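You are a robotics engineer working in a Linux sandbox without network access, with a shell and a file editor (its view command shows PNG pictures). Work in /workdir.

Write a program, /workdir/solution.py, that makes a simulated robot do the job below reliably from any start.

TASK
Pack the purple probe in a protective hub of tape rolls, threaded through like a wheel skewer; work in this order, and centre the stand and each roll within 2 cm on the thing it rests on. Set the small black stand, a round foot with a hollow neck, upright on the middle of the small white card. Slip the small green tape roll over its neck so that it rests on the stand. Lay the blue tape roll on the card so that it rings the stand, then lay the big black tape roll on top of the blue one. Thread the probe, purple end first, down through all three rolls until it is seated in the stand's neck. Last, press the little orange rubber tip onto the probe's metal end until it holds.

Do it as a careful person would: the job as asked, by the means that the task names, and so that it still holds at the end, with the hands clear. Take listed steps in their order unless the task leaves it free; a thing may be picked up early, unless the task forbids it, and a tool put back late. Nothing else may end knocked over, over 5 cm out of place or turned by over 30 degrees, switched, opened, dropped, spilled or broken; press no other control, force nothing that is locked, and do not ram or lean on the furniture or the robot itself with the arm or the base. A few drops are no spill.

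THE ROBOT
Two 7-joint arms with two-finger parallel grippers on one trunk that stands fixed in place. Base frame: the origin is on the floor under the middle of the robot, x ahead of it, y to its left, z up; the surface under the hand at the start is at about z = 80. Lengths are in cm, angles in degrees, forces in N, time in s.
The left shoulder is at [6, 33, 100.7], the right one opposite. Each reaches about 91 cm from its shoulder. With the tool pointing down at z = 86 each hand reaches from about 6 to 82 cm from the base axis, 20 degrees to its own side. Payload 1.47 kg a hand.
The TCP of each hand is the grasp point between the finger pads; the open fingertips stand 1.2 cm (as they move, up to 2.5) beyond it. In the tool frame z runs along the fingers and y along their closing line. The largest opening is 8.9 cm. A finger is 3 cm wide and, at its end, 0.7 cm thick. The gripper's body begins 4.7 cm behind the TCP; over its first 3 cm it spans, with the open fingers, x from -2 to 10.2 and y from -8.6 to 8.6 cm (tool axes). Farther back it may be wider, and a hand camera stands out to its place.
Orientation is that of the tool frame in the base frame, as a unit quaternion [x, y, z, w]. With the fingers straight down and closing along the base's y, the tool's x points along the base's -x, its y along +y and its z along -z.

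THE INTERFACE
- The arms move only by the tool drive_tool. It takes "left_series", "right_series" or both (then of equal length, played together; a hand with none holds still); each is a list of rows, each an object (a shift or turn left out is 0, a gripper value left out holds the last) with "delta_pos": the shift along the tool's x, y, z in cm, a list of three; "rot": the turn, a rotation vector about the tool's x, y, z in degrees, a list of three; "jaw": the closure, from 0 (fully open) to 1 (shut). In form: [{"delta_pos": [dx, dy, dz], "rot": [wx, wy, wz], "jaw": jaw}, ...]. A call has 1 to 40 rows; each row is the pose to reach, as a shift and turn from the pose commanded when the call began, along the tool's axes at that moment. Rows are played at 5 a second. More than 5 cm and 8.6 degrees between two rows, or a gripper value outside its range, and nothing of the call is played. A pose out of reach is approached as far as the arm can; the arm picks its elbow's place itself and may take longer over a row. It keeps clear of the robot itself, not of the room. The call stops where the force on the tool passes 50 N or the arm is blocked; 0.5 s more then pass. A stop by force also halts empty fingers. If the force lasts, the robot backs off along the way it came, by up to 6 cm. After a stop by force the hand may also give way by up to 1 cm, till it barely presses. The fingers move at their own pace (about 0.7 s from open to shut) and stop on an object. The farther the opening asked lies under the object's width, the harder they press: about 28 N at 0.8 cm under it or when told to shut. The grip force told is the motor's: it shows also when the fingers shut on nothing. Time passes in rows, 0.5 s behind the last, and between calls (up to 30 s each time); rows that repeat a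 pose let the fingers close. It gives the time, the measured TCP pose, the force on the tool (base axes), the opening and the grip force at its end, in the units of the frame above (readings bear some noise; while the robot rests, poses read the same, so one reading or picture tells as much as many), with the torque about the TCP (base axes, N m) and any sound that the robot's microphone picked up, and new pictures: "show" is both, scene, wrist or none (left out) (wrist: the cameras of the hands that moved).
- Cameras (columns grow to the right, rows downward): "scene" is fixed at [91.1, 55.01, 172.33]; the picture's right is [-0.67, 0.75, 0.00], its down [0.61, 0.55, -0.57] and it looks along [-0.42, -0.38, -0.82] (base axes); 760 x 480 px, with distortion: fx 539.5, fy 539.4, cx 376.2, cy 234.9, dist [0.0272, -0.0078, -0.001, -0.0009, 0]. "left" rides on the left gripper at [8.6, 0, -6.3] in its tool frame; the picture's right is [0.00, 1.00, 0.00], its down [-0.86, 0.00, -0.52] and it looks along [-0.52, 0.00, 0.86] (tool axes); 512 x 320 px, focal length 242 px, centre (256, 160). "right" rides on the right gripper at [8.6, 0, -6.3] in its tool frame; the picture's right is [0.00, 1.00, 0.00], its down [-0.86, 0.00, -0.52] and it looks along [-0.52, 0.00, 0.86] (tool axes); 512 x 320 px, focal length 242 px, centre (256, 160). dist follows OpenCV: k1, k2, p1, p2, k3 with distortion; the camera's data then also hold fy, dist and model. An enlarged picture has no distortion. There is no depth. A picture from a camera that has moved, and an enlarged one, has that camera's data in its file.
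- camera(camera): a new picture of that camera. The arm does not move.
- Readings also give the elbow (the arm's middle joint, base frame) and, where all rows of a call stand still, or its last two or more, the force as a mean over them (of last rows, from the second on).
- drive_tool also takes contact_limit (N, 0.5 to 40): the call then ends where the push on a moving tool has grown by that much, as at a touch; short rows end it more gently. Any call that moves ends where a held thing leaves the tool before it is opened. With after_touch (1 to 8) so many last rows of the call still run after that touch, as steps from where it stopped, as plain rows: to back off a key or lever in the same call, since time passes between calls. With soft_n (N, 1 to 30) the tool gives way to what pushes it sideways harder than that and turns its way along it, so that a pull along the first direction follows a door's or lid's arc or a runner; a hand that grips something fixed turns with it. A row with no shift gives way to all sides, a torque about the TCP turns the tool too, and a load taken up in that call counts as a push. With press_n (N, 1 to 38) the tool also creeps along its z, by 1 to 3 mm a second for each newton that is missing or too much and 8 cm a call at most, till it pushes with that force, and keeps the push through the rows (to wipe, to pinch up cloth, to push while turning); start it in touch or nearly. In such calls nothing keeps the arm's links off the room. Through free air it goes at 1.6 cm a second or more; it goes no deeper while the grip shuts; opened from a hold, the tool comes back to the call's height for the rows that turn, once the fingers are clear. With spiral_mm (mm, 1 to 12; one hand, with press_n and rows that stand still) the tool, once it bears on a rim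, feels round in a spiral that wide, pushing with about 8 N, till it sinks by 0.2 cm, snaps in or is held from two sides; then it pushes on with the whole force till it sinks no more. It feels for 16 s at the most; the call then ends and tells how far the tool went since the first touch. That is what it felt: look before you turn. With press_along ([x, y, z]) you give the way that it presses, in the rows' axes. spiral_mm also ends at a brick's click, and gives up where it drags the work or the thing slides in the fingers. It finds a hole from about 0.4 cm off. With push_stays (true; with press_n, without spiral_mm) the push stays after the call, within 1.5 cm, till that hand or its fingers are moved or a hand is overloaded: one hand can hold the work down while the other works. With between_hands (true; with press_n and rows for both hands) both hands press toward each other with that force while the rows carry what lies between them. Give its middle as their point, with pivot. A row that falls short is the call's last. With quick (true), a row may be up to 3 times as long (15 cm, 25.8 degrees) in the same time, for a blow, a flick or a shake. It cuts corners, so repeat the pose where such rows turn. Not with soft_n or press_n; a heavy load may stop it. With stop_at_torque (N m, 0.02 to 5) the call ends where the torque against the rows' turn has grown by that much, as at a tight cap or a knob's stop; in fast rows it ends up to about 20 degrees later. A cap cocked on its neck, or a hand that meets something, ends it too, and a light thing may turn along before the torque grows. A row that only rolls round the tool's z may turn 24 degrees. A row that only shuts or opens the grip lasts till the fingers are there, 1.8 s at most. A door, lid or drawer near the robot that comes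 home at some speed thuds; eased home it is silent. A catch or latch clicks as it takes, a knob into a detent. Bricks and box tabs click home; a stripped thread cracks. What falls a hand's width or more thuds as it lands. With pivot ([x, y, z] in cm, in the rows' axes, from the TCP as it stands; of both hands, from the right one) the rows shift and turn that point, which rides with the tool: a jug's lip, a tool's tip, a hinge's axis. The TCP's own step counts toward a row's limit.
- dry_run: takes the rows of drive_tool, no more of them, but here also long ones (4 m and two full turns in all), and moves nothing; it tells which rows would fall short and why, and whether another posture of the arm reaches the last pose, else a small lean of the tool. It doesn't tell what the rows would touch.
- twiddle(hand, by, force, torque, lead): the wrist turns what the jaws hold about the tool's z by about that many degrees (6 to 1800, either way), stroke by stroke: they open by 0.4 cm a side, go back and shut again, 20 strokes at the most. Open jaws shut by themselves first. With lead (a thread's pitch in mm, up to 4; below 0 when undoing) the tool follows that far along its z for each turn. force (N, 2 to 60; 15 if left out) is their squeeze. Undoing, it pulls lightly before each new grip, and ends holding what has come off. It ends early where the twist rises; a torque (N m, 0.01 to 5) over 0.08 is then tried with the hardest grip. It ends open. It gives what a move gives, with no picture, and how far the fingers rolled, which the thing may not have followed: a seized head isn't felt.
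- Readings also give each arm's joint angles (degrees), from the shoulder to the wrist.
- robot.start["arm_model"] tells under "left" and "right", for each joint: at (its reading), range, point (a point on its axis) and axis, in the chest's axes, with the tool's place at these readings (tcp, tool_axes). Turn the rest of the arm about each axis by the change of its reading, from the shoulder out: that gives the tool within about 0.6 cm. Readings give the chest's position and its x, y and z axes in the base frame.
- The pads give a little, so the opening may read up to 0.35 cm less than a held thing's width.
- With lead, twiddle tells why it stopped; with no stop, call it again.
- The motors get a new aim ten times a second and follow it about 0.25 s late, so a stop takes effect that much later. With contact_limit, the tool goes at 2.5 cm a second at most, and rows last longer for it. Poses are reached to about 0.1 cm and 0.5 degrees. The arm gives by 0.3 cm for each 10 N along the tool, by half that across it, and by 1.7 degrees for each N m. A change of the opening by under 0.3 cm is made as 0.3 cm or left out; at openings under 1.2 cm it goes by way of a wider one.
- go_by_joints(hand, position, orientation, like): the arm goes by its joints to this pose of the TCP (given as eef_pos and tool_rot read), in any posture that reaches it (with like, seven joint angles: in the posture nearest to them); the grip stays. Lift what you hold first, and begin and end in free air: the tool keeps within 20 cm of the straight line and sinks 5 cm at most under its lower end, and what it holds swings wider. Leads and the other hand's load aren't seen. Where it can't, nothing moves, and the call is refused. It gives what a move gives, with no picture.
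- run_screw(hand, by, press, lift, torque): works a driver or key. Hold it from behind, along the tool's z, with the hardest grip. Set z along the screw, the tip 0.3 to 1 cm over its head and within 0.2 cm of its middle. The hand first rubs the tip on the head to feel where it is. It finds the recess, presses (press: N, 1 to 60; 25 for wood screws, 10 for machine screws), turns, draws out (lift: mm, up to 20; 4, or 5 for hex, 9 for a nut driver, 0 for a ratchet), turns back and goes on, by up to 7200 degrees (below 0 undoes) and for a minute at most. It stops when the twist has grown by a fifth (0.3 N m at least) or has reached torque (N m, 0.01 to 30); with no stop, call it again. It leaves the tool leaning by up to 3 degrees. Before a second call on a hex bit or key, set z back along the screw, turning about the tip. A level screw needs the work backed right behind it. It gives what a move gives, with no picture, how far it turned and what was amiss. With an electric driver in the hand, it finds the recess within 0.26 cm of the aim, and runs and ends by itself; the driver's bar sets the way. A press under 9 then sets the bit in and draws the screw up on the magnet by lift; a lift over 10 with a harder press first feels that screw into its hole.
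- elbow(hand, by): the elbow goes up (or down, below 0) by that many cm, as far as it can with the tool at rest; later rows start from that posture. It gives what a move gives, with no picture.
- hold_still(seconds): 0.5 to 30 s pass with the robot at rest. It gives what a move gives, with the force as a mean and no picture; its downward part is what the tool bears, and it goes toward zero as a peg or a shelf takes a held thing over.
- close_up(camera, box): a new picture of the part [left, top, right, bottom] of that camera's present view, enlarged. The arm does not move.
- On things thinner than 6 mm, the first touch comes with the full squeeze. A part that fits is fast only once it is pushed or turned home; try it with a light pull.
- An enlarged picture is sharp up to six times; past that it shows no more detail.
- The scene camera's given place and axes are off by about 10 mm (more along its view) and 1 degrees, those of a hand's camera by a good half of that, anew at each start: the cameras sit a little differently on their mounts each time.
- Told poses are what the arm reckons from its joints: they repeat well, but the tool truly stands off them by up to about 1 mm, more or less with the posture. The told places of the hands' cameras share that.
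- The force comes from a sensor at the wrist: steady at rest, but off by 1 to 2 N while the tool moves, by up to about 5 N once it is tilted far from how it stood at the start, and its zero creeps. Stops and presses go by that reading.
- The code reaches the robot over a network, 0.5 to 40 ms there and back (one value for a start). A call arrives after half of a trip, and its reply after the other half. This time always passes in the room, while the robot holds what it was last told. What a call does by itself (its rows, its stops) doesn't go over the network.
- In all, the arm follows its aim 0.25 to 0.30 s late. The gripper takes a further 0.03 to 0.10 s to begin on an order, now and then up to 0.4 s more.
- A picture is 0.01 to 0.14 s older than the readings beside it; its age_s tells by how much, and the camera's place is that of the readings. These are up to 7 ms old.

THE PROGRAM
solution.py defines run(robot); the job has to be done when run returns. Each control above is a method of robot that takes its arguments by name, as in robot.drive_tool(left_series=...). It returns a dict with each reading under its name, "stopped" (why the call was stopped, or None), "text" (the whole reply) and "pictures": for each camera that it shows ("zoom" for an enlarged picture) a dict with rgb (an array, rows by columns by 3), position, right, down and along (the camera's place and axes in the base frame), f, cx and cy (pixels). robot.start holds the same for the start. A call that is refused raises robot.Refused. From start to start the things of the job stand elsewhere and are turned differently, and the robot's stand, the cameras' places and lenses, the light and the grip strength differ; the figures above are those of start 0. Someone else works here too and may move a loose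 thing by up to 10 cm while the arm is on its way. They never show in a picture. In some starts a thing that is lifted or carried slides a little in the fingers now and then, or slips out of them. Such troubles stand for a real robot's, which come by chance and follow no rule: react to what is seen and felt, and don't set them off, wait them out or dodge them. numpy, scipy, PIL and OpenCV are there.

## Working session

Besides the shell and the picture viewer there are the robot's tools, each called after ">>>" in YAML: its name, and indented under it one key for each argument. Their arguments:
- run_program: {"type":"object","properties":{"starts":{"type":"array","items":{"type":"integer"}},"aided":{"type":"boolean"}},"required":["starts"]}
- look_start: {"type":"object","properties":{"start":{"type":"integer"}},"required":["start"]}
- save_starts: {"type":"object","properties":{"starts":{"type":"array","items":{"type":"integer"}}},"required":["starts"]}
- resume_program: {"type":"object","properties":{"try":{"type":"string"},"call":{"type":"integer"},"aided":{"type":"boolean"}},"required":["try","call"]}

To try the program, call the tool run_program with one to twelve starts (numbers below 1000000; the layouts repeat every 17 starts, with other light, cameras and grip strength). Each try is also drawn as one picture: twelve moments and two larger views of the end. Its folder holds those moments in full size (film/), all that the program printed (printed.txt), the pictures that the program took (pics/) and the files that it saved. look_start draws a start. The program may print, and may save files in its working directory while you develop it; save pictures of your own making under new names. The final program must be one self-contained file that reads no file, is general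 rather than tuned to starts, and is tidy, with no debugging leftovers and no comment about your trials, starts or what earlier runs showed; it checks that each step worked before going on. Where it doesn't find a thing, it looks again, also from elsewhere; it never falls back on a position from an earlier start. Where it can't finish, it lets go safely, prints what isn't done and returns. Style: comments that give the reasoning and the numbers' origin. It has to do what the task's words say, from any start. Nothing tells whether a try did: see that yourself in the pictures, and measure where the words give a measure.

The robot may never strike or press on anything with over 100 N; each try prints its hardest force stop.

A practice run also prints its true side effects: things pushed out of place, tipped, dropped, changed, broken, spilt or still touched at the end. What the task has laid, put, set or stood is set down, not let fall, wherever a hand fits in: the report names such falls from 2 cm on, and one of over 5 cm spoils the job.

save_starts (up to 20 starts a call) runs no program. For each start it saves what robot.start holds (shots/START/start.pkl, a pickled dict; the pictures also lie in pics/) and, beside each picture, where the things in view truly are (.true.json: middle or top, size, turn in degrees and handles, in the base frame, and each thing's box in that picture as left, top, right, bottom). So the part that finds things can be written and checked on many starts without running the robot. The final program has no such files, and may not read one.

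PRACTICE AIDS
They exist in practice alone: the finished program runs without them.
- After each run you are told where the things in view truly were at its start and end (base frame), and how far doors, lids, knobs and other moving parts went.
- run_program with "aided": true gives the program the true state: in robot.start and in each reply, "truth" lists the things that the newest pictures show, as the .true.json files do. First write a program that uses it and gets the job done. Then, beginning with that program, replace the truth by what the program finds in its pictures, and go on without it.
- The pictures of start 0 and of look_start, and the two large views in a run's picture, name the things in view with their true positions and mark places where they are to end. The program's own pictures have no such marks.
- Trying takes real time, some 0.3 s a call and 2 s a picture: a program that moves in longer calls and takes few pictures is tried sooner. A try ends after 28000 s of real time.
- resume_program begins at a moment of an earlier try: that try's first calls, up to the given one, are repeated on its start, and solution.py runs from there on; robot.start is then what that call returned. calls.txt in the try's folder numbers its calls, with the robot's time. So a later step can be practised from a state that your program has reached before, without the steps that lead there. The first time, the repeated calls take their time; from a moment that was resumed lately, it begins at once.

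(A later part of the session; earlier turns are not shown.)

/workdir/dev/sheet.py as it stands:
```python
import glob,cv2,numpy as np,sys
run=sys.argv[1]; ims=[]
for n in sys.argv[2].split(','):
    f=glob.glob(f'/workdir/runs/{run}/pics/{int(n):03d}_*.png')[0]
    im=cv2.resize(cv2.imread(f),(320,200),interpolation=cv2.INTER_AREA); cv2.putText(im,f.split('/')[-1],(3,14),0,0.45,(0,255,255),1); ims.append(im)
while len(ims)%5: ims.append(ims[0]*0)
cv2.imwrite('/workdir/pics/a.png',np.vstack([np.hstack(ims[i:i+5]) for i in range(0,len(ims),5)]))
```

>>> run_program:
  starts: [152,153,154,155,156,157,158,159,160,161,162,163]

```text
start 152: the program ran to its end; ended at 338 s after 161 calls; force stops 0; side effects: none; picture: runs/047_start152/film.png
truly, at the start (base frame, cm): probe stand middle [75.1, 5.5, 82.7], turned -130.0 degrees; test log card middle [54.2, 17.6, 80.0], turned -113.0 degrees; insulating tape middle [64.6, 42.5, 80.9], turned 93.0 degrees; masking tape middle [68.7, 19.9, 81.2], turned 75.0 degrees; duct tape middle [53.0, -44.6, 82.4], turned 162.0 degrees; touch probe middle [50.6, -10.0, 80.8], turned -90.0 degrees; probe stand well top [75.1, 5.5, 80.8], turned -130.0 degrees; rubber tip middle [68.0, -2.0, 81.1], turned -90.0 degrees
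truly, at the end (base frame, cm): probe stand middle [54.3, 17.6, 82.8], turned -121.0 degrees; test log card middle [54.2, 17.6, 80.0], turned -113.0 degrees; insulating tape middle [54.4, 17.7, 82.3], turned 46.0 degrees; masking tape middle [54.1, 17.4, 81.3], turned 79.0 degrees; duct tape middle [54.4, 17.3, 85.0], turned 164.0 degrees; touch probe middle [54.2, 17.5, 87.3], turned -149.0 degrees; probe stand well top [54.3, 17.6, 80.9], turned -121.0 degrees; rubber tip middle [54.2, 17.5, 93.8], turned -35.0 degrees
truly, parts that move: plus jog button slides from 0 (shut) to 4 (open) mm: -0 at the start, -0 to -0 on the way, -0 at the end; stop knob slides from 0 (shut) to 8 (open) mm: 0 at the start, 0 to 0 on the way, 0 at the end; minus jog button slides from 0 (shut) to 4 (open) mm: -0 at the start, -0 to -0 on the way, -0 at the end; sweep button slides from 0 (shut) to 4 (open) mm: -0 at the start, -0 to -0 on the way, -0 at the end; angle dial turns from -120 (shut) to 120 (open) degrees: 120 at the start, 120 to 120 on the way, 120 at the end; turntable turns from 0 (shut) to 90 (open) degrees: 90 at the start, 90 to 90 on the way, 90 at the end; force plate slides from 0 (shut) to 0 (open) mm: -0 at the start, -0 to -0 on the way, -0 at the end; home button slides from 0 (shut) to 4 (open) mm: -0 at the start, -0 to -0 on the way, -0 at the end
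set the stand on the card: done
slip the green roll over its neck: done
lay the blue roll round the stand: done
lay the black roll on the blue one: done
seat the probe in the neck: done
press the rubber tip onto the probe: done
All steps are done.

start 153: the program ran to its end; ended at 387 s after 182 calls; force stops 0; side effects: none; picture: runs/047_start153/film.png
truly, at the start (base frame, cm): probe stand middle [69.8, 9.5, 82.7], turned -131.0 degrees; test log card middle [55.7, 7.7, 80.0], turned 77.0 degrees; insulating tape middle [49.7, 24.5, 80.9], turned 8.0 degrees; masking tape middle [60.2, 51.9, 81.2], turned -163.0 degrees; duct tape middle [45.9, -38.3, 82.4], turned 58.0 degrees; touch probe middle [45.6, -10.0, 80.8], turned -90.0 degrees; probe stand well top [69.8, 9.5, 80.8], turned -131.0 degrees; plus jog button middle [69.2, 37.3, 85.6], slid to -0.0 (shut 0.0, open 0.4); minus jog button middle [69.2, 41.3, 85.6], slid to -0.0 (shut 0.0, open 0.4); sweep button middle [69.2, 45.7, 85.6], slid to -0.0 (shut 0.0, open 0.4); stop knob middle [74.3, 34.9, 87.9], slid to 0.0 (shut 0.0, open 0.8); home button middle [69.2, 49.7, 85.6], slid to -0.0 (shut 0.0, open 0.4); rubber tip middle [63.0, -2.0, 81.1], turned -90.0 degrees; go button middle [69.2, 53.7, 85.6], slid to -0.0 (shut 0.0, open 0.4); speed dial middle [73.9, 47.3, 86.1], turned to 40.0 degrees (shut -40.0, open 40.0); meter switch middle [71.3, -16.7, 85.7], turned to 60.0 degrees (shut 0.0, open 60.0)
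truly, at the end (base frame, cm): probe stand middle [55.7, 7.7, 82.8], turned -137.0 degrees; test log card middle [55.7, 7.7, 80.0], turned 77.0 degrees; insulating tape middle [56.1, 7.7, 82.3], turned 5.0 degrees; masking tape middle [55.5, 7.8, 81.3], turned -166.0 degrees; duct tape middle [55.9, 8.0, 85.0], turned 64.0 degrees; touch probe middle [55.7, 7.7, 87.3], turned -46.0 degrees
truly, parts that move: plus jog button slides from 0 (shut) to 4 (open) mm: -0 at the start, -0 to -0 on the way, -0 at the end; minus jog button slides from 0 (shut) to 4 (open) mm: -0 at the start, -0 to -0 on the way, -0 at the end; sweep button slides from 0 (shut) to 4 (open) mm: -0 at the start, -0 to -0 on the way, -0 at the end; stop knob slides from 0 (shut) to 8 (open) mm: 0 at the start, 0 to 0 on the way, 0 at the end; home button slides from 0 (shut) to 4 (open) mm: -0 at the start, -0 to -0 on the way, -0 at the end; go button slides from 0 (shut) to 4 (open) mm: -0 at the start, -0 to -0 on the way, -0 at the end; speed dial turns from -40 (shut) to 40 (open) degrees: 40 at the start, 40 to 40 on the way, 40 at the end; meter switch turns from 0 (shut) to 60 (open) degrees: 60 at the start, 60 to 60 on the way, 60 at the end
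set the stand on the card: done
slip the green roll over its neck: done
lay the blue roll round the stand: done
lay the black roll on the blue one: done
seat the probe in the neck: done
press the rubber tip onto the probe: done
All steps are done.

start 154: the program ran to its end; ended at 377 s after 188 calls; force stops 0; side effects: none; picture: runs/047_start154/film.png
truly, at the start (base frame, cm): probe stand middle [57.3, 3.0, 82.7], turned -107.0 degrees; test log card middle [47.8, -10.4, 80.0], turned 159.0 degrees; insulating tape middle [38.9, 8.6, 80.9], turned -64.0 degrees; masking tape middle [51.0, 20.3, 81.2], turned 100.0 degrees; duct tape middle [49.0, -53.9, 82.4], turned -165.0 degrees; touch probe middle [40.6, -20.0, 80.8], turned -90.0 degrees; probe stand well top [57.3, 3.0, 80.8], turned -107.0 degrees; plus jog button middle [64.2, 27.3, 85.6], slid to -0.0 (shut 0.0, open 0.4); stop knob middle [69.3, 24.9, 87.9], slid to 0.0 (shut 0.0, open 0.8); minus jog button middle [64.2, 31.3, 85.6], slid to -0.0 (shut 0.0, open 0.4); sweep button middle [64.2, 35.7, 85.6], slid to -0.0 (shut 0.0, open 0.4); rubber tip middle [58.0, -12.0, 81.1], turned -90.0 degrees; home button middle [64.2, 39.7, 85.6], slid to -0.0 (shut 0.0, open 0.4); angle dial middle [73.1, 30.7, 86.1], turned to 120.0 degrees (shut -120.0, open 120.0); go button middle [64.2, 43.7, 85.6], slid to -0.0 (shut 0.0, open 0.4); meter switch middle [66.3, -26.7, 85.7], turned to 60.0 degrees (shut 0.0, open 60.0)
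truly, at the end (base frame, cm): probe stand middle [47.8, -10.5, 82.8], turned -111.0 degrees; test log card middle [47.8, -10.4, 80.0], turned 159.0 degrees; insulating tape middle [47.9, -10.6, 82.3], turned -60.0 degrees; masking tape middle [47.8, -10.2, 81.3], turned 94.0 degrees; duct tape middle [48.0, -10.0, 85.0], turned -156.0 degrees; touch probe middle [47.9, -10.4, 87.3], turned -29.0 degrees; probe stand well top [47.8, -10.5, 80.9], turned -111.0 degrees; home button middle [64.2, 39.7, 85.6], slid to -0.0 (shut 0.0, open 0.4); sweep button middle [64.2, 35.7, 85.6], slid to -0.0 (shut 0.0, open 0.4); 20 g test weight middle [64.0, -51.3, 81.9], turned -90.0 degrees; 50 g test weight middle [64.0, -54.1, 82.2], turned -90.0 degrees; log button middle [63.7, -33.5, 85.2], slid to -0.0 (shut 0.0, open 0.4); unit dial middle [66.3, -40.3, 85.7], turned to -40.0 degrees (shut -40.0, open 40.0); 100 g test weight middle [64.0, -57.5, 82.6], turned -90.0 degrees; rubber tip middle [47.9, -10.4, 93.8], turned -91.0 degrees; minus jog button middle [64.2, 31.3, 85.6], slid to -0.0 (shut 0.0, open 0.4)
truly, parts that move: plus jog button slides from 0 (shut) to 4 (open) mm: -0 at the start, -0 to -0 on the way, -0 at the end; stop knob slides from 0 (shut) to 8 (open) mm: 0 at the start, 0 to 0 on the way, 0 at the end; minus jog button slides from 0 (shut) to 4 (open) mm: -0 at the start, -0 to -0 on the way, -0 at the end; sweep button slides from 0 (shut) to 4 (open) mm: -0 at the start, -0 to -0 on the way, -0 at the end; home button slides from 0 (shut) to 4 (open) mm: -0 at the start, -0 to -0 on the way, -0 at the end; angle dial turns from -120 (shut) to 120 (open) degrees: 120 at the start, 120 to 120 on the way, 120 at the end; go button slides from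 0 (shut) to 4 (open) mm: -0 at the start, -0 to -0 on the way, -0 at the end; meter switch turns from 0 (shut) to 60 (open) degrees: 60 at the start, 60 to 60 on the way, 60 at the end
set the stand on the card: done
slip the green roll over its neck: done
the blue roll slipped out of the fingers; trying again
lay the blue roll round the stand: done
the black roll slipped out of the fingers; trying again
lay the black roll on the blue one: done
seat the probe in the neck: done
press the rubber tip onto the probe: done
All steps are done.

start 155: the program ran to its end; ended at 367 s after 185 calls; force stops 0; side effects: none; picture: runs/047_start155/film.png
truly, at the start (base frame, cm): probe stand middle [72.5, 26.4, 82.8], turned 88.0 degrees; test log card middle [44.8, 9.5, 80.0], turned -179.0 degrees; insulating tape middle [62.5, 11.2, 80.9], turned -23.0 degrees; masking tape middle [49.4, 27.8, 81.2], turned 111.0 degrees; duct tape middle [45.7, -44.0, 82.4], turned -84.0 degrees; touch probe middle [45.6, -10.0, 80.8], turned -90.0 degrees; probe stand well top [72.6, 26.4, 80.9], turned 88.0 degrees; rubber tip middle [63.0, -2.0, 81.1], turned -90.0 degrees; meter switch middle [71.3, -16.7, 85.7], turned to 60.0 degrees (shut 0.0, open 60.0); log button middle [68.7, -23.5, 85.2], slid to -0.0 (shut 0.0, open 0.4)
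truly, at the end (base frame, cm): probe stand middle [44.9, 9.6, 82.8], turned 81.0 degrees; test log card middle [44.8, 9.5, 80.0], turned -179.0 degrees; insulating tape middle [44.9, 9.5, 82.3], turned -23.0 degrees; masking tape middle [44.8, 9.6, 81.3], turned 113.0 degrees; duct tape middle [45.0, 9.6, 85.0], turned -80.0 degrees; touch probe middle [44.9, 9.7, 87.3], turned -116.0 degrees; probe stand well top [44.9, 9.6, 80.9], turned 81.0 degrees; rubber tip middle [44.9, 9.7, 93.8], turned -81.0 degrees
truly, parts that move: meter switch turns from 0 (shut) to 60 (open) degrees: 60 at the start, 60 to 60 on the way, 60 at the end; log button slides from 0 (shut) to 4 (open) mm: -0 at the start, -0 to -0 on the way, -0 at the end; stop knob slides from 0 (shut) to 8 (open) mm: 0 at the start, 0 to 0 on the way, 0 at the end; plus jog button slides from 0 (shut) to 4 (open) mm: -0 at the start, -0 to -0 on the way, -0 at the end; minus jog button slides from 0 (shut) to 4 (open) mm: -0 at the start, -0 to -0 on the way, -0 at the end; turntable turns from 0 (shut) to 90 (open) degrees: 90 at the start, 90 to 90 on the way, 90 at the end; sweep button slides from 0 (shut) to 4 (open) mm: -0 at the start, -0 to -0 on the way, -0 at the end; force plate slides from 0 (shut) to 0 (open) mm: -0 at the start, -0 to -0 on the way, -0 at the end
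set the stand on the card: done
slip the green roll over its neck: done
lay the blue roll round the stand: done
lay the black roll on the blue one: done
seat the probe in the neck: done
press the rubber tip onto the probe: done
All steps are done.

start 156: the program ran to its end; ended at 391 s after 195 calls; force stops 0; side effects: none; picture: runs/047_start156/film.png
truly, at the start (base frame, cm): probe stand middle [61.9, 7.3, 82.7], turned 26.0 degrees; test log card middle [39.9, -3.5, 80.0], turned 28.0 degrees; insulating tape middle [38.7, 9.3, 80.9], turned 133.0 degrees; masking tape middle [54.2, 35.9, 81.2], turned 4.0 degrees; duct tape middle [43.7, -39.3, 82.4], turned -167.0 degrees; touch probe middle [40.6, -15.0, 80.8], turned -90.0 degrees; probe stand well top [61.9, 7.3, 80.8], turned 26.0 degrees; plus jog button middle [64.2, 32.3, 85.6], slid to -0.0 (shut 0.0, open 0.4); minus jog button middle [64.2, 36.3, 85.6], slid to -0.0 (shut 0.0, open 0.4); stop knob middle [69.3, 29.9, 87.9], slid to 0.0 (shut 0.0, open 0.8); sweep button middle [64.2, 40.7, 85.6], slid to -0.0 (shut 0.0, open 0.4); rubber tip middle [58.0, -7.0, 81.1], turned -90.0 degrees; home button middle [64.2, 44.7, 85.6], slid to -0.0 (shut 0.0, open 0.4); speed dial middle [68.9, 42.3, 86.1], turned to 40.0 degrees (shut -40.0, open 40.0); angle dial middle [73.1, 35.7, 86.1], turned to 120.0 degrees (shut -120.0, open 120.0); go button middle [64.2, 48.7, 85.6], slid to -0.0 (shut 0.0, open 0.4)
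truly, at the end (base frame, cm): probe stand middle [39.9, -3.5, 82.8], turned 26.0 degrees; test log card middle [39.9, -3.5, 80.0], turned 28.0 degrees; insulating tape middle [40.1, -3.2, 82.3], turned 135.0 degrees; masking tape middle [39.8, -3.8, 81.3], turned -4.0 degrees; duct tape middle [40.3, -3.4, 85.0], turned -173.0 degrees; touch probe middle [39.8, -3.6, 87.3], turned -63.0 degrees; probe stand well top [39.9, -3.5, 80.9], turned 26.0 degrees; go button middle [64.2, 48.7, 85.6], slid to -0.0 (shut 0.0, open 0.4); home button middle [64.2, 44.7, 85.6], slid to -0.0 (shut 0.0, open 0.4); sweep button middle [64.2, 40.7, 85.6], slid to -0.0 (shut 0.0, open 0.4); minus jog button middle [64.2, 36.3, 85.6], slid to -0.0 (shut 0.0, open 0.4); weight block middle [64.0, -51.9, 80.8], turned -90.0 degrees; plus jog button middle [64.2, 32.3, 85.6], slid to -0.0 (shut 0.0, open 0.4); unit dial middle [66.3, -35.3, 85.7], turned to -40.0 degrees (shut -40.0, open 40.0); drive switch middle [68.9, 48.3, 86.1], turned to 60.0 degrees (shut 0.0, open 60.0); speed dial middle [68.9, 42.3, 86.1], turned to 40.0 degrees (shut -40.0, open 40.0)
truly, parts that move: plus jog button slides from 0 (shut) to 4 (open) mm: -0 at the start, -0 to -0 on the way, -0 at the end; minus jog button slides from 0 (shut) to 4 (open) mm: -0 at the start, -0 to -0 on the way, -0 at the end; stop knob slides from 0 (shut) to 8 (open) mm: 0 at the start, 0 to 0 on the way, 0 at the end; sweep button slides from 0 (shut) to 4 (open) mm: -0 at the start, -0 to -0 on the way, -0 at the end; home button slides from 0 (shut) to 4 (open) mm: -0 at the start, -0 to -0 on the way, -0 at the end; speed dial turns from -40 (shut) to 40 (open) degrees: 40 at the start, 40 to 40 on the way, 40 at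 the end; angle dial turns from -120 (shut) to 120 (open) degrees: 120 at the start, 120 to 120 on the way, 120 at the end; go button slides from 0 (shut) to 4 (open) mm: -0 at the start, -0 to -0 on the way, -0 at the end
set the stand on the card: done
slip the green roll over its neck: done
the blue roll slipped out of the fingers; trying again
lay the blue roll round the stand: done
lay the black roll on the blue one: done
seat the probe in the neck: done
press the rubber tip onto the probe: done
All steps are done.

start 157: the program ran to its end; ended at 427 s after 213 calls; force stops 0; side effects: none; picture: runs/047_start157/film.png
truly, at the start (base frame, cm): probe stand middle [63.0, 12.7, 82.7], turned -66.0 degrees; test log card middle [46.6, 4.4, 80.0], turned 107.0 degrees; insulating tape middle [55.6, 28.4, 80.9], turned -40.0 degrees; masking tape middle [49.6, 43.9, 81.2], turned -132.0 degrees; duct tape middle [48.5, -19.3, 82.4], turned -82.0 degrees; touch probe middle [40.6, -10.0, 80.8], turned -90.0 degrees; probe stand well top [63.0, 12.7, 80.8], turned -66.0 degrees; plus jog button middle [64.2, 37.3, 85.6], slid to -0.0 (shut 0.0, open 0.4); minus jog button middle [64.2, 41.3, 85.6], slid to -0.0 (shut 0.0, open 0.4); stop knob middle [69.3, 34.9, 87.9], slid to 0.0 (shut 0.0, open 0.8); rubber tip middle [58.0, -2.0, 81.1], turned -90.0 degrees; sweep button middle [64.2, 45.7, 85.6], slid to -0.0 (shut 0.0, open 0.4); meter switch middle [66.3, -16.7, 85.7], turned to 60.0 degrees (shut 0.0, open 60.0); log button middle [63.7, -23.5, 85.2], slid to -0.0 (shut 0.0, open 0.4); home button middle [64.2, 49.7, 85.6], slid to -0.0 (shut 0.0, open 0.4); tare button middle [67.5, -21.3, 85.2], slid to -0.0 (shut 0.0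, open 0.4)
truly, at the end (base frame, cm): probe stand middle [46.6, 4.5, 82.8], turned -65.0 degrees; test log card middle [46.6, 4.4, 80.0], turned 107.0 degrees; insulating tape middle [46.8, 4.6, 82.3], turned -45.0 degrees; masking tape middle [46.4, 4.1, 81.3], turned -129.0 degrees; duct tape middle [46.4, 4.2, 85.0], turned -79.0 degrees; touch probe middle [46.6, 4.5, 87.3], turned 49.0 degrees; probe stand well top [46.6, 4.5, 80.9], turned -65.0 degrees; home button middle [64.2, 49.7, 85.6], slid to -0.0 (shut 0.0, open 0.4); sweep button middle [64.2, 45.7, 85.6], slid to -0.0 (shut 0.0, open 0.4); go button middle [64.2, 53.7, 85.6], slid to -0.0 (shut 0.0, open 0.4); minus jog button middle [64.2, 41.3, 85.6], slid to -0.0 (shut 0.0, open 0.4); plus jog button middle [64.2, 37.3, 85.6], slid to -0.0 (shut 0.0, open 0.4); 500 g test weight middle [63.5, -60.0, 83.1], turned -90.0 degrees; weight block middle [64.0, -46.9, 80.8], turned -90.0 degrees; speed dial middle [68.9, 47.3, 86.1], turned to 40.0 degrees (shut -40.0, open 40.0); drive switch middle [68.9, 53.3, 86.1], turned to 60.0 degrees (shut 0.0, open 60.0)
truly, parts that move: plus jog button slides from 0 (shut) to 4 (open) mm: -0 at the start, -0 to -0 on the way, -0 at the end; minus jog button slides from 0 (shut) to 4 (open) mm: -0 at the start, -0 to -0 on the way, -0 at the end; stop knob slides from 0 (shut) to 8 (open) mm: 0 at the start, 0 to 0 on the way, 0 at the end; sweep button slides from 0 (shut) to 4 (open) mm: -0 at the start, -0 to -0 on the way, -0 at the end; meter switch turns from 0 (shut) to 60 (open) degrees: 60 at the start, 60 to 60 on the way, 60 at the end; log button slides from 0 (shut) to 4 (open) mm: -0 at the start, -0 to -0 on the way, -0 at the end; home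 button slides from 0 (shut) to 4 (open) mm: -0 at the start, -0 to -0 on the way, -0 at the end; tare button slides from 0 (shut) to 4 (open) mm: -0 at the start, -0 to -0 on the way, -0 at the end
set the stand on the card: done
slip the green roll over its neck: done
the blue roll slipped out of the fingers; trying again
lay the blue roll round the stand: done
lay the black roll on the blue one: done
the probe slipped out of the fingers; trying again
seat the probe in the neck: done
press the rubber tip onto the probe: done
All steps are done.

start 158: the program ran to its end; ended at 355 s after 174 calls; force stops 0; side effects: none; picture: runs/047_start158/film.png
truly, at the start (base frame, cm): probe stand middle [69.5, -1.4, 82.7], turned 80.0 degrees; test log card middle [51.6, 3.2, 80.0], turned -73.0 degrees; insulating tape middle [62.0, 26.2, 80.9], turned 18.0 degrees; masking tape middle [47.5, 18.0, 81.2], turned -102.0 degrees; duct tape middle [47.7, -31.5, 82.4], turned -128.0 degrees; touch probe middle [45.6, -20.0, 80.8], turned -90.0 degrees; probe stand well top [69.5, -1.4, 80.8], turned 80.0 degrees; rubber tip middle [63.0, -12.0, 81.1], turned -90.0 degrees; plus jog button middle [69.2, 27.3, 85.6], slid to -0.0 (shut 0.0, open 0.4); meter switch middle [71.3, -26.7, 85.7], turned to 60.0 degrees (shut 0.0, open 60.0)
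truly, at the end (base frame, cm): probe stand middle [51.9, 2.9, 82.8], turned 86.0 degrees; test log card middle [51.6, 3.2, 80.0], turned -73.0 degrees; insulating tape middle [52.0, 2.9, 82.3], turned 9.0 degrees; masking tape middle [51.6, 3.2, 81.3], turned -99.0 degrees; duct tape middle [52.1, 3.6, 85.0], turned -120.0 degrees; touch probe middle [51.8, 2.8, 87.3], turned -39.0 degrees; probe stand well top [51.9, 2.9, 80.9], turned 86.0 degrees
truly, parts that move: plus jog button slides from 0 (shut) to 4 (open) mm: -0 at the start, -0 to -0 on the way, -0 at the end; meter switch turns from 0 (shut) to 60 (open) degrees: 60 at the start, 60 to 60 on the way, 60 at the end; stop knob slides from 0 (shut) to 8 (open) mm: 0 at the start, 0 to 0 on the way, 0 at the end; turntable turns from 0 (shut) to 90 (open) degrees: 90 at the start, 90 to 90 on the way, 90 at the end; force plate slides from 0 (shut) to 0 (open) mm: -0 at the start, -0 to -0 on the way, -0 at the end; minus jog button slides from 0 (shut) to 4 (open) mm: -0 at the start, -0 to -0 on the way, -0 at the end; sweep button slides from 0 (shut) to 4 (open) mm: -0 at the start, -0 to -0 on the way, -0 at the end; angle dial turns from -120 (shut) to 120 (open) degrees: 120 at the start, 120 to 120 on the way, 120 at the end
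set the stand on the card: done
the green roll slipped out of the fingers; trying again
slip the green roll over its neck: done
lay the blue roll round the stand: done
lay the black roll on the blue one: done
seat the probe in the neck: done
press the rubber tip onto the probe: done
All steps are done.

start 159: the program ran to its end; ended at 447 s after 211 calls; force stops 0; side effects: none; picture: runs/047_start159/film.png
truly, at the start (base frame, cm): probe stand middle [66.1, 2.2, 82.7], turned 19.0 degrees; test log card middle [44.3, -7.4, 80.0], turned -172.0 degrees; insulating tape middle [48.5, 12.3, 80.9], turned 50.0 degrees; masking tape middle [50.6, 27.4, 81.2], turned 67.0 degrees; duct tape middle [38.9, -46.9, 82.4], turned 93.0 degrees; touch probe middle [40.6, -15.0, 80.8], turned -90.0 degrees; probe stand well top [66.1, 2.2, 80.8], turned 19.0 degrees; log button middle [63.7, -28.5, 85.2], slid to -0.0 (shut 0.0, open 0.4); meter switch middle [66.3, -21.7, 85.7], turned to 60.0 degrees (shut 0.0, open 60.0); rubber tip middle [58.0, -7.0, 81.1], turned -90.0 degrees; tare button middle [67.5, -26.3, 85.2], slid to -0.0 (shut 0.0, open 0.4); clear button middle [67.5, -30.7, 85.2], slid to -0.0 (shut 0.0, open 0.4); unit dial middle [66.3, -35.3, 85.7], turned to -40.0 degrees (shut -40.0, open 40.0); 20 g test weight middle [64.0, -46.3, 81.9], turned -90.0 degrees; stop knob middle [69.3, 29.9, 87.9], slid to 0.0 (shut 0.0, open 0.8); 50 g test weight middle [64.0, -49.1, 82.2], turned -90.0 degrees
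truly, at the end (base frame, cm): probe stand middle [44.3, -7.5, 82.8], turned 14.0 degrees; test log card middle [44.3, -7.4, 80.0], turned -172.0 degrees; insulating tape middle [44.3, -7.6, 82.3], turned 51.0 degrees; masking tape middle [44.0, -7.4, 81.3], turned 71.0 degrees; duct tape middle [44.4, -7.2, 85.0], turned 96.0 degrees; touch probe middle [44.2, -7.5, 87.3], turned -103.0 degrees; 100 g test weight middle [64.0, -52.5, 82.6], turned -90.0 degrees; 50 g test weight middle [64.0, -49.1, 82.2], turned -90.0 degrees; 20 g test weight middle [64.0, -46.3, 81.9], turned -90.0 degrees; 200 g test weight middle [64.0, -56.5, 83.1], turned -90.0 degrees; weight block middle [64.0, -51.9, 80.8], turned -90.0 degrees; unit dial middle [66.3, -35.3, 85.7], turned to -40.0 degrees (shut -40.0, open 40.0)
truly, parts that move: log button slides from 0 (shut) to 4 (open) mm: -0 at the start, -0 to -0 on the way, -0 at the end; meter switch turns from 0 (shut) to 60 (open) degrees: 60 at the start, 60 to 60 on the way, 60 at the end; tare button slides from 0 (shut) to 4 (open) mm: -0 at the start, -0 to -0 on the way, -0 at the end; clear button slides from 0 (shut) to 4 (open) mm: -0 at the start, -0 to -0 on the way, -0 at the end; unit dial turns from -40 (shut) to 40 (open) degrees: -40 at the start, -40 to -40 on the way, -40 at the end; stop knob slides from 0 (shut) to 8 (open) mm: 0 at the start, 0 to 0 on the way, 0 at the end; sweep button slides from 0 (shut) to 4 (open) mm: -0 at the start, -0 to -0 on the way, -0 at the end; home button slides from 0 (shut) to 4 (open) mm: -0 at the start, -0 to -0 on the way, -0 at the end
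set the stand on the card: done
slip the green roll over its neck: done
lay the blue roll round the stand: done
lay the black roll on the blue one: done
seat the probe in the neck: not yet
seat the probe in the neck: done
press the rubber tip onto the probe: done
All steps are done.

start 160: the program ran to its end; ended at 337 s after 169 calls; force stops 0; side effects: none; picture: runs/047_start160/film.png
truly, at the start (base frame, cm): probe stand middle [62.0, 6.7, 82.7], turned 70.0 degrees; test log card middle [41.4, -2.7, 80.0], turned -73.0 degrees; insulating tape middle [46.2, 16.0, 80.9], turned -137.0 degrees; masking tape middle [44.0, 35.7, 81.2], turned 147.0 degrees; duct tape middle [50.1, -46.1, 82.4], turned -144.0 degrees; touch probe middle [40.6, -20.0, 80.8], turned -90.0 degrees; probe stand well top [62.0, 6.7, 80.8], turned 70.0 degrees; rubber tip middle [58.0, -12.0, 81.1], turned -90.0 degrees; meter switch middle [66.3, -26.7, 85.7], turned to 60.0 degrees (shut 0.0, open 60.0); log button middle [63.7, -33.5, 85.2], slid to -0.0 (shut 0.0, open 0.4); tare button middle [67.5, -31.3, 85.2], slid to -0.0 (shut 0.0, open 0.4); clear button middle [67.5, -35.7, 85.2], slid to -0.0 (shut 0.0, open 0.4); unit dial middle [66.3, -40.3, 85.7], turned to -40.0 degrees (shut -40.0, open 40.0); plus jog button middle [64.2, 27.3, 85.6], slid to -0.0 (shut 0.0, open 0.4); minus jog button middle [64.2, 31.3, 85.6], slid to -0.0 (shut 0.0, open 0.4); turntable middle [80.4, 0.0, 90.9], turned to 90.0 degrees (shut 0.0, open 90.0)
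truly, at the end (base frame, cm): probe stand middle [41.6, -2.7, 82.8], turned 68.0 degrees; test log card middle [41.4, -2.7, 80.0], turned -73.0 degrees; insulating tape middle [41.9, -2.6, 82.3], turned -140.0 degrees; masking tape middle [41.3, -2.9, 81.3], turned 147.0 degrees; duct tape middle [41.9, -2.6, 85.0], turned -142.0 degrees; touch probe middle [41.7, -2.8, 87.3], turned -59.0 degrees; probe stand well top [41.6, -2.7, 80.9], turned 68.0 degrees; go button middle [64.2, 43.7, 85.6], slid to -0.0 (shut 0.0, open 0.4); home button middle [64.2, 39.7, 85.6], slid to -0.0 (shut 0.0, open 0.4); sweep button middle [64.2, 35.7, 85.6], slid to -0.0 (shut 0.0, open 0.4); 20 g test weight middle [64.0, -51.3, 81.9], turned -90.0 degrees; 50 g test weight middle [64.0, -54.1, 82.2], turned -90.0 degrees; log button middle [63.7, -33.5, 85.2], slid to -0.0 (shut 0.0, open 0.4); unit dial middle [66.3, -40.3, 85.7], turned to -40.0 degrees (shut -40.0, open 40.0); 100 g test weight middle [64.0, -57.5, 82.6], turned -90.0 degrees; minus jog button middle [64.2, 31.3, 85.6], slid to -0.0 (shut 0.0, open 0.4)
truly, parts that move: meter switch turns from 0 (shut) to 60 (open) degrees: 60 at the start, 60 to 60 on the way, 60 at the end; log button slides from 0 (shut) to 4 (open) mm: -0 at the start, -0 to -0 on the way, -0 at the end; tare button slides from 0 (shut) to 4 (open) mm: -0 at the start, -0 to -0 on the way, -0 at the end; clear button slides from 0 (shut) to 4 (open) mm: -0 at the start, -0 to -0 on the way, -0 at the end; unit dial turns from -40 (shut) to 40 (open) degrees: -40 at the start, -40 to -40 on the way, -40 at the end; plus jog button slides from 0 (shut) to 4 (open) mm: -0 at the start, -0 to -0 on the way, -0 at the end; minus jog button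 slides from 0 (shut) to 4 (open) mm: -0 at the start, -0 to -0 on the way, -0 at the end; turntable turns from 0 (shut) to 90 (open) degrees: 90 at the start, 90 to 90 on the way, 90 at the end
set the stand on the card: done
slip the green roll over its neck: done
lay the blue roll round the stand: done
lay the black roll on the blue one: done
seat the probe in the neck: done
press the rubber tip onto the probe: done
All steps are done.

start 161: the program ran to its end; ended at 578 s after 291 calls; force stops 0; side effects: none; picture: runs/047_start161/film.png
truly, at the start (base frame, cm): probe stand middle [75.1, -7.0, 82.7], turned 80.0 degrees; test log card middle [56.0, 23.0, 80.0], turned 97.0 degrees; insulating tape middle [56.2, 12.5, 80.9], turned -169.0 degrees; masking tape middle [51.2, 43.7, 81.2], turned 15.0 degrees; duct tape middle [53.8, -44.5, 82.4], turned -139.0 degrees; touch probe middle [50.6, -10.0, 80.8], turned -90.0 degrees; probe stand well top [75.1, -7.0, 80.8], turned 80.0 degrees; 500 g test weight middle [73.5, -60.0, 83.1], turned -90.0 degrees; 200 g test weight middle [74.0, -51.5, 83.1], turned -90.0 degrees; 100 g test weight middle [74.0, -47.5, 82.6], turned -90.0 degrees; weight block middle [74.0, -46.9, 80.8], turned -90.0 degrees; 50 g test weight middle [74.0, -44.1, 82.2], turned -90.0 degrees; 20 g test weight middle [74.0, -41.3, 81.9], turned -90.0 degrees; self-inking stamp middle [85.0, -64.5, 83.2], turned -90.0 degrees
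truly, at the end (base frame, cm): probe stand middle [56.0, 23.0, 82.8], turned 87.0 degrees; test log card middle [56.0, 23.0, 80.0], turned 97.0 degrees; insulating tape middle [56.1, 23.3, 82.3], turned -168.0 degrees; masking tape middle [56.0, 22.8, 81.3], turned 19.0 degrees; duct tape middle [56.1, 22.8, 85.0], turned -20.0 degrees; touch probe middle [56.1, 22.9, 87.3], turned -163.0 degrees; rubber tip middle [56.1, 22.9, 93.8], turned -63.0 degrees
truly, parts that move: plus jog button slides from 0 (shut) to 4 (open) mm: -0 at the start, -0 to -0 on the way, -0 at the end; stop knob slides from 0 (shut) to 8 (open) mm: 0 at the start, 0 to 0 on the way, 0 at the end; minus jog button slides from 0 (shut) to 4 (open) mm: -0 at the start, -0 to -0 on the way, -0 at the end; sweep button slides from 0 (shut) to 4 (open) mm: -0 at the start, -0 to -0 on the way, -0 at the end; angle dial turns from -120 (shut) to 120 (open) degrees: 120 at the start, 120 to 120 on the way, 120 at the end; turntable turns from 0 (shut) to 90 (open) degrees: 90 at the start, 90 to 90 on the way, 90 at the end; home button slides from 0 (shut) to 4 (open) mm: -0 at the start, -0 to -0 on the way, -0 at the end; speed dial turns from -40 (shut) to 40 (open) degrees: 40 at the start, 40 to 40 on the way, 40 at the end
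the stand slipped out of the fingers; trying again
set the stand on the card: done
slip the green roll over its neck: done
the blue roll slipped out of the fingers; trying again
lay the blue roll round the stand: done
the black roll slipped out of the fingers; trying again
lay the black roll on the blue one: done
seat the probe in the neck: done
the rubber tip could not be taken; trying again
press the rubber tip onto the probe: done
All steps are done.

start 162: the program ran to its end; ended at 388 s after 180 calls; force stops 0; side effects: none; picture: runs/047_start162/film.png
truly, at the start (base frame, cm): probe stand middle [66.8, 2.8, 82.7], turned -78.0 degrees; test log card middle [44.8, 9.9, 80.0], turned 121.0 degrees; insulating tape middle [53.6, 37.5, 80.9], turned -33.0 degrees; masking tape middle [38.4, 48.5, 81.2], turned 101.0 degrees; duct tape middle [50.0, -43.6, 82.4], turned 119.0 degrees; touch probe middle [40.6, -15.0, 80.8], turned -90.0 degrees; probe stand well top [66.8, 2.8, 80.8], turned -78.0 degrees; rubber tip middle [58.0, -7.0, 81.1], turned -90.0 degrees; plus jog button middle [64.2, 32.3, 85.6], slid to -0.0 (shut 0.0, open 0.4); minus jog button middle [64.2, 36.3, 85.6], slid to -0.0 (shut 0.0, open 0.4); sweep button middle [64.2, 40.7, 85.6], slid to -0.0 (shut 0.0, open 0.4); stop knob middle [69.3, 29.9, 87.9], slid to 0.0 (shut 0.0, open 0.8); meter switch middle [66.3, -21.7, 85.7], turned to 60.0 degrees (shut 0.0, open 60.0); home button middle [64.2, 44.7, 85.6], slid to -0.0 (shut 0.0, open 0.4); log button middle [63.7, -28.5, 85.2], slid to -0.0 (shut 0.0, open 0.4); go button middle [64.2, 48.7, 85.6], slid to -0.0 (shut 0.0, open 0.4)
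truly, at the end (base frame, cm): probe stand middle [44.7, 9.9, 82.8], turned -80.0 degrees; test log card middle [44.8, 9.9, 80.0], turned 121.0 degrees; insulating tape middle [44.6, 9.7, 82.3], turned -33.0 degrees; masking tape middle [44.9, 10.0, 81.3], turned 97.0 degrees; duct tape middle [44.8, 10.1, 85.0], turned 123.0 degrees; touch probe middle [44.6, 9.7, 87.3], turned -45.0 degrees; probe stand well top [44.7, 9.9, 80.9], turned -80.0 degrees; go button middle [64.2, 48.7, 85.6], slid to -0.0 (shut 0.0, open 0.4); home button middle [64.2, 44.7, 85.6], slid to -0.0 (shut 0.0, open 0.4); sweep button middle [64.2, 40.7, 85.6], slid to -0.0 (shut 0.0, open 0.4); minus jog button middle [64.2, 36.3, 85.6], slid to -0.0 (shut 0.0, open 0.4); 100 g test weight middle [64.0, -52.5, 82.6], turned -90.0 degrees; 50 g test weight middle [64.0, -49.1, 82.2], turned -90.0 degrees; 20 g test weight middle [64.0, -46.3, 81.9], turned -90.0 degrees; 200 g test weight middle [64.0, -56.5, 83.1], turned -90.0 degrees; rubber tip middle [44.6, 9.7, 93.8], turned -99.0 degrees
truly, parts that move: plus jog button slides from 0 (shut) to 4 (open) mm: -0 at the start, -0 to -0 on the way, -0 at the end; minus jog button slides from 0 (shut) to 4 (open) mm: -0 at the start, -0 to -0 on the way, -0 at the end; sweep button slides from 0 (shut) to 4 (open) mm: -0 at the start, -0 to -0 on the way, -0 at the end; stop knob slides from 0 (shut) to 8 (open) mm: 0 at the start, 0 to 0 on the way, 0 at the end; meter switch turns from 0 (shut) to 60 (open) degrees: 60 at the start, 60 to 60 on the way, 60 at the end; home button slides from 0 (shut) to 4 (open) mm: -0 at the start, -0 to -0 on the way, -0 at the end; log button slides from 0 (shut) to 4 (open) mm: -0 at the start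, -0 to -0 on the way, -0 at the end; go button slides from 0 (shut) to 4 (open) mm: -0 at the start, -0 to -0 on the way, -0 at the end
set the stand on the card: done
slip the green roll over its neck: done
lay the blue roll round the stand: done
lay the black roll on the blue one: done
seat the probe in the neck: done
press the rubber tip onto the probe: done
All steps are done.

start 163: the program ran to its end; ended at 341 s after 166 calls; force stops 0; side effects: none; picture: runs/047_start163/film.png
truly, at the start (base frame, cm): probe stand middle [69.1, -4.1, 82.7], turned -85.0 degrees; test log card middle [50.0, 6.7, 80.0], turned 163.0 degrees; insulating tape middle [61.0, 24.1, 80.9], turned 174.0 degrees; masking tape middle [60.4, 39.8, 81.2], turned -41.0 degrees; duct tape middle [45.3, -28.6, 82.4], turned 91.0 degrees; touch probe middle [45.6, -10.0, 80.8], turned -90.0 degrees; probe stand well top [69.1, -4.1, 80.8], turned -85.0 degrees; rubber tip middle [63.0, -2.0, 81.1], turned -90.0 degrees; log button middle [68.7, -23.5, 85.2], slid to -0.0 (shut 0.0, open 0.4); meter switch middle [71.3, -16.7, 85.7], turned to 60.0 degrees (shut 0.0, open 60.0); tare button middle [72.5, -21.3, 85.2], slid to -0.0 (shut 0.0, open 0.4)
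truly, at the end (base frame, cm): probe stand middle [49.9, 6.6, 82.8], turned -88.0 degrees; test log card middle [50.0, 6.7, 80.0], turned 163.0 degrees; insulating tape middle [49.9, 6.6, 82.3], turned 176.0 degrees; masking tape middle [49.7, 6.7, 81.3], turned -45.0 degrees; duct tape middle [49.9, 6.6, 85.0], turned 82.0 degrees; touch probe middle [49.8, 6.4, 87.3], turned -44.0 degrees
truly, parts that move: log button slides from 0 (shut) to 4 (open) mm: -0 at the start, -0 to -0 on the way, -0 at the end; meter switch turns from 0 (shut) to 60 (open) degrees: 60 at the start, 60 to 60 on the way, 60 at the end; tare button slides from 0 (shut) to 4 (open) mm: -0 at the start, -0 to -0 on the way, -0 at the end; turntable turns from 0 (shut) to 90 (open) degrees: 90 at the start, 90 to 90 on the way, 90 at the end; force plate slides from 0 (shut) to 0 (open) mm: -0 at the start, -0 to -0 on the way, -0 at the end; plus jog button slides from 0 (shut) to 4 (open) mm: -0 at the start, -0 to -0 on the way, -0 at the end; stop knob slides from 0 (shut) to 8 (open) mm: 0 at the start, 0 to 0 on the way, 0 at the end; minus jog button slides from 0 (shut) to 4 (open) mm: -0 at the start, -0 to -0 on the way, -0 at the end
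set the stand on the card: done
slip the green roll over its neck: done
lay the blue roll round the stand: done
lay the black roll on the blue one: done
seat the probe in the neck: done
press the rubber tip onto the probe: done
All steps are done.
```

```bash
cd /workdir; cat dev/ends.py | head -30; python3 dev/ends.py 047; cp pics/a.png pics/ends047.png; ls runs/047_start161/pics | grep png | tail -42 | tr '\n' ' '; tail -85 runs/047_start161/calls.txt | awk '{printf "%s %s %s; ",$1,$2,substr($4,1,3)}'; python3 dev/sheet.py 047_start161 $(ls runs/047_start161/pics | grep png | tail -35 | head -25 | cut -c1-3 | paste -sd,)
```

```text
import sys,glob,cv2,numpy as np,re
ims=[]
for r in sorted(sum((glob.glob('/workdir/runs/'+p+'*') for p in sys.argv[1:]),[])):
    im=cv2.imread(sorted(glob.glob(r+'/film/*'))[-1]); h,w=im.shape[:2]; g=im.astype(float)
    p=cv2.GaussianBlur(np.minimum(g[...,0],g[...,2])-g[...,1],(0,0),2); y,x=np.unravel_index(p.argmax(),p.shape); cx,cy=x/w,y/h+0.03
    c=cv2.getRectSubPix(im,(int(w*.14),int(w*.17)),(cx*w,cy*h-0.01*h)); c=cv2.resize(c,(170,206),interpolation=cv2.INTER_CUBIC); c=(255*(c/255)**.7).astype(np.uint8)
    cv2.putText(c,r.split('/')[-1],(3,14),0,.45,(0,255,255),1); ims.append(c)
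n=min(9,len(ims)); ims+=[ims[0]*0]*(-len(ims)%n)
cv2.imwrite('/workdir/pics/a.png',np.vstack([np.hstack(ims[i:i+n]) for i in range(0,len(ims),n)]))
210_zoom.png 215_zoom.png 221_zoom.png 222_left.png 223_zoom.png 230_zoom.png 231_right.png 232_zoom.png 239_zoom.png 240_left.png 241_zoom.png 245_zoom.png 247_zoom.png 254_right.png 256_right.png 257_zoom.png 259_right.png 260_zoom.png 262_right.png 263_zoom.png 265_right.png 266_zoom.png 273_zoom.png 275_zoom.png 280_zoom.png 281_zoom.png 285_zoom.png 287_zoom.png 291_zoom.png 293_zoom.png 296_zoom.png 298_zoom.png 301_zoom.png 303_zoom.png 309_zoom.png 312_zoom.png 315_zoom.png 317_zoom.png 323_zoom.png 325_zoom.png 327_zoom.png 331_zoom.png 207 450.9 clo; 208 454.5 dri; 209 454.5 clo; 210 457.5 dri; 211 459.8 dri; 212 461.9 go_; 213 466.4 go_; 214 467.5 dri; 215 467.6 cam; 216 469.0 dri; 217 469.0 cam; 218 469.0 clo; 219 471.4 dri; 220 471.5 cam; 221 471.5 clo; 222 473.9 dri; 223 473.9 cam; 224 473.9 clo; 225 477.1 dri; 226 477.1 cam; 227 477.1 clo; 228 487.2 dri; 229 491.6 go_; 230 496.8 go_; 231 499.6 dri; 232 500.6 dri; 233 500.6 clo; 234 504.2 dri; 235 504.2 clo; 236 506.9 dri; 237 508.3 dri; 238 509.9 dri; 239 514.2 dri; 240 514.2 clo; 241 514.3 clo; 242 515.9 dri; 243 518.8 dri; 244 518.8 clo; 245 520.0 dri; 246 520.0 clo; 247 521.7 dri; 248 522.8 dri; 249 525.6 dri; 250 525.7 clo; 251 526.9 dri; 252 526.9 clo; 253 528.5 dri; 254 531.4 dri; 255 531.4 clo; 256 532.6 dri; 257 532.6 clo; 258 534.2 dri; 259 537.0 dri; 260 537.0 clo; 261 538.2 dri; 262 538.2 clo; 263 539.8 dri; 264 540.9 dri; 265 542.1 dri; 266 543.2 dri; 267 546.1 dri; 268 546.1 clo; 269 547.3 dri; 270 547.3 clo; 271 548.9 dri; 272 551.7 dri; 273 551.7 clo; 274 552.9 dri; 275 552.9 clo; 276 554.4 dri; 277 555.6 dri; 278 556.8 dri; 279 557.9 dri; 280 562.0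 dri; 281 562.0 clo; 282 564.4 dri; 283 564.4 clo; 284 566.3 dri; 285 566.3 clo; 286 568.6 dri; 287 569.7 dri; 288 571.9 dri; 289 571.9 clo; 290 574.4 dri; 291 577.6 go_; 
```

View /workdir/pics/ends047.png

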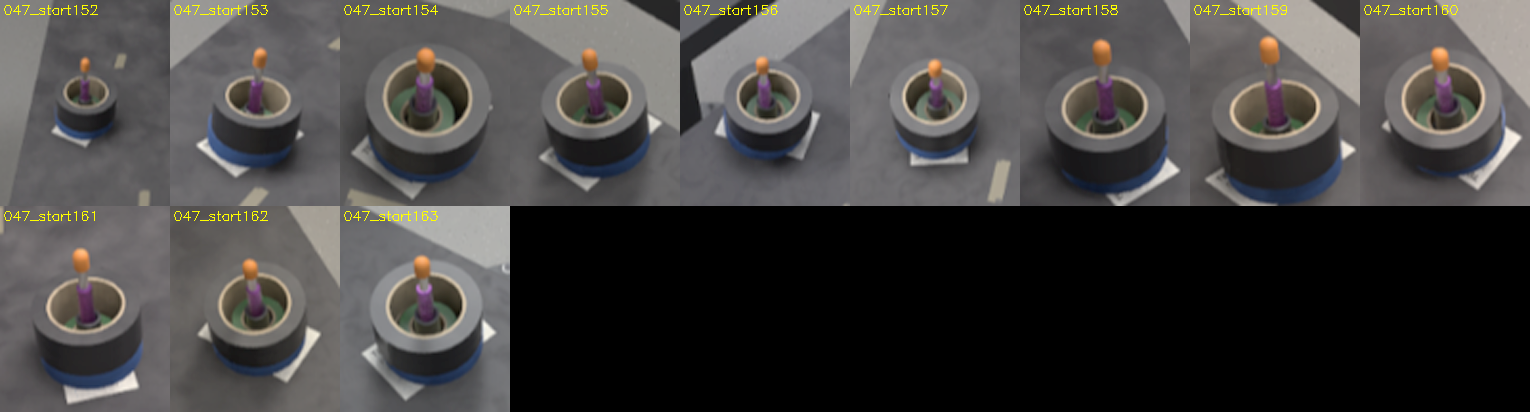

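View /workdir/pics/a.png

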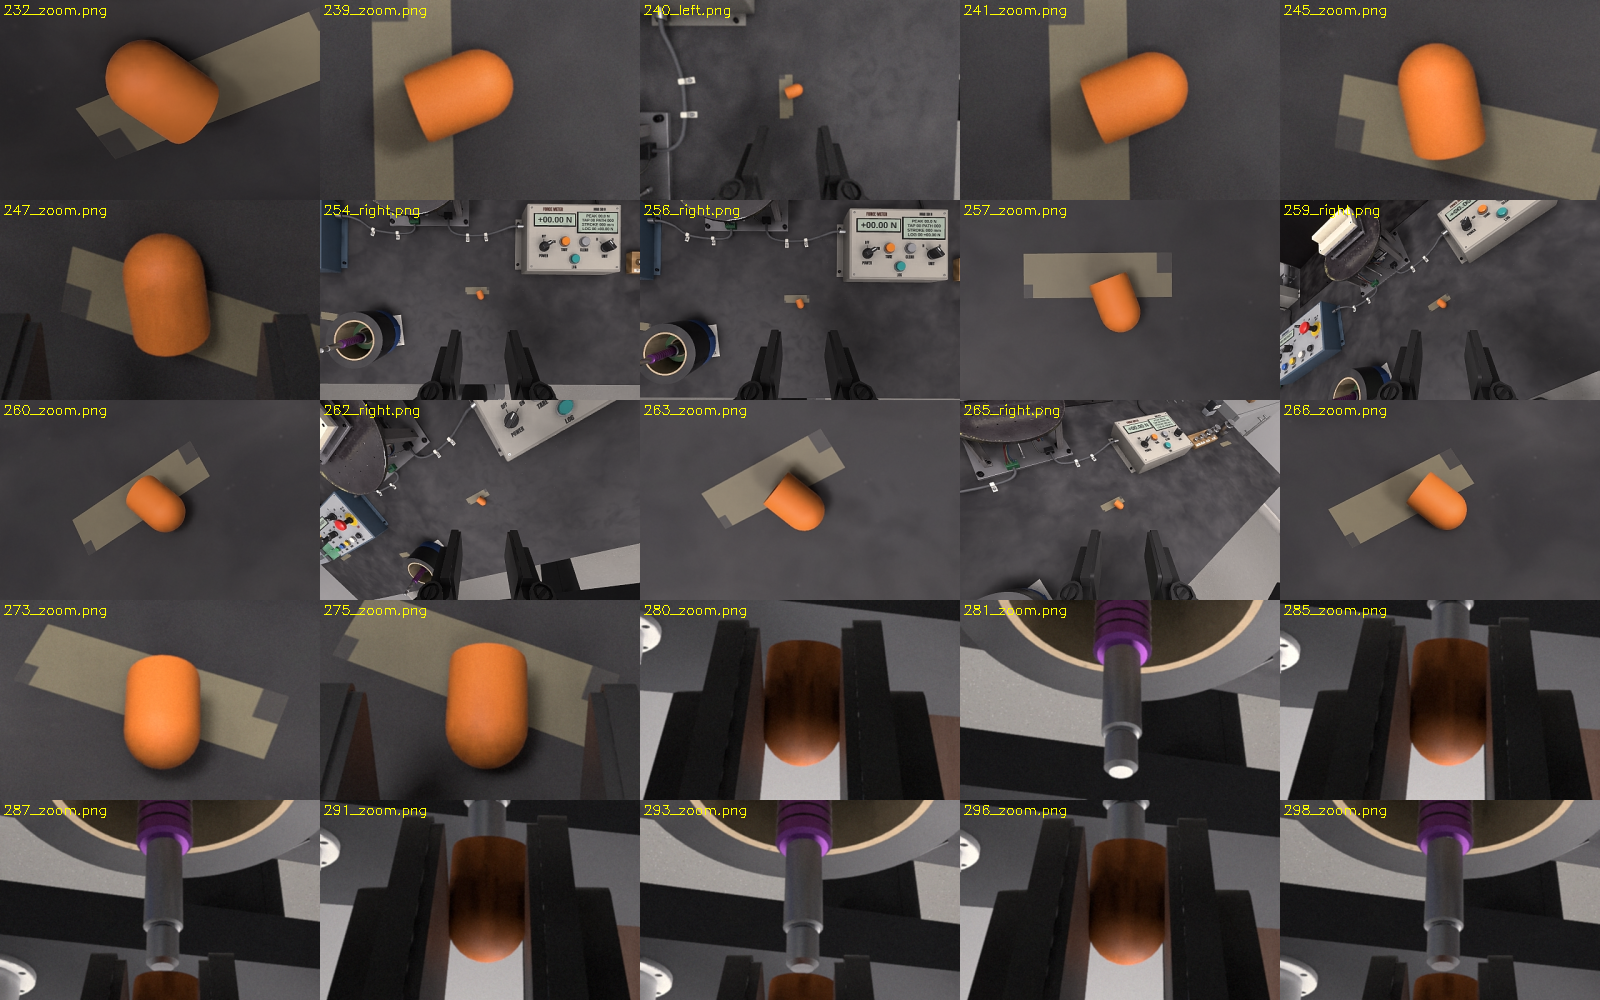

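```bash
cd /workdir; ls runs/047_start161/pics | grep png | sed -n '21,42p' | tr '\n' ' '; python3 dev/sheet.py 047_start161 $(ls runs/047_start161/pics | grep png | sed -n '26,40p' | cut -c1-3 | paste -sd,)
```

```text
045_right.png 048_right.png 052_left.png 053_left.png 054_zoom.png 056_zoom.png 057_zoom.png 058_zoom.png 060_zoom.png 064_right.png 065_zoom.png 069_zoom.png 071_zoom.png 084_left.png 085_zoom.png 089_zoom.png 091_zoom.png 097_zoom.png 104_zoom.png 108_zoom.png 110_zoom.png 116_zoom.png 
```

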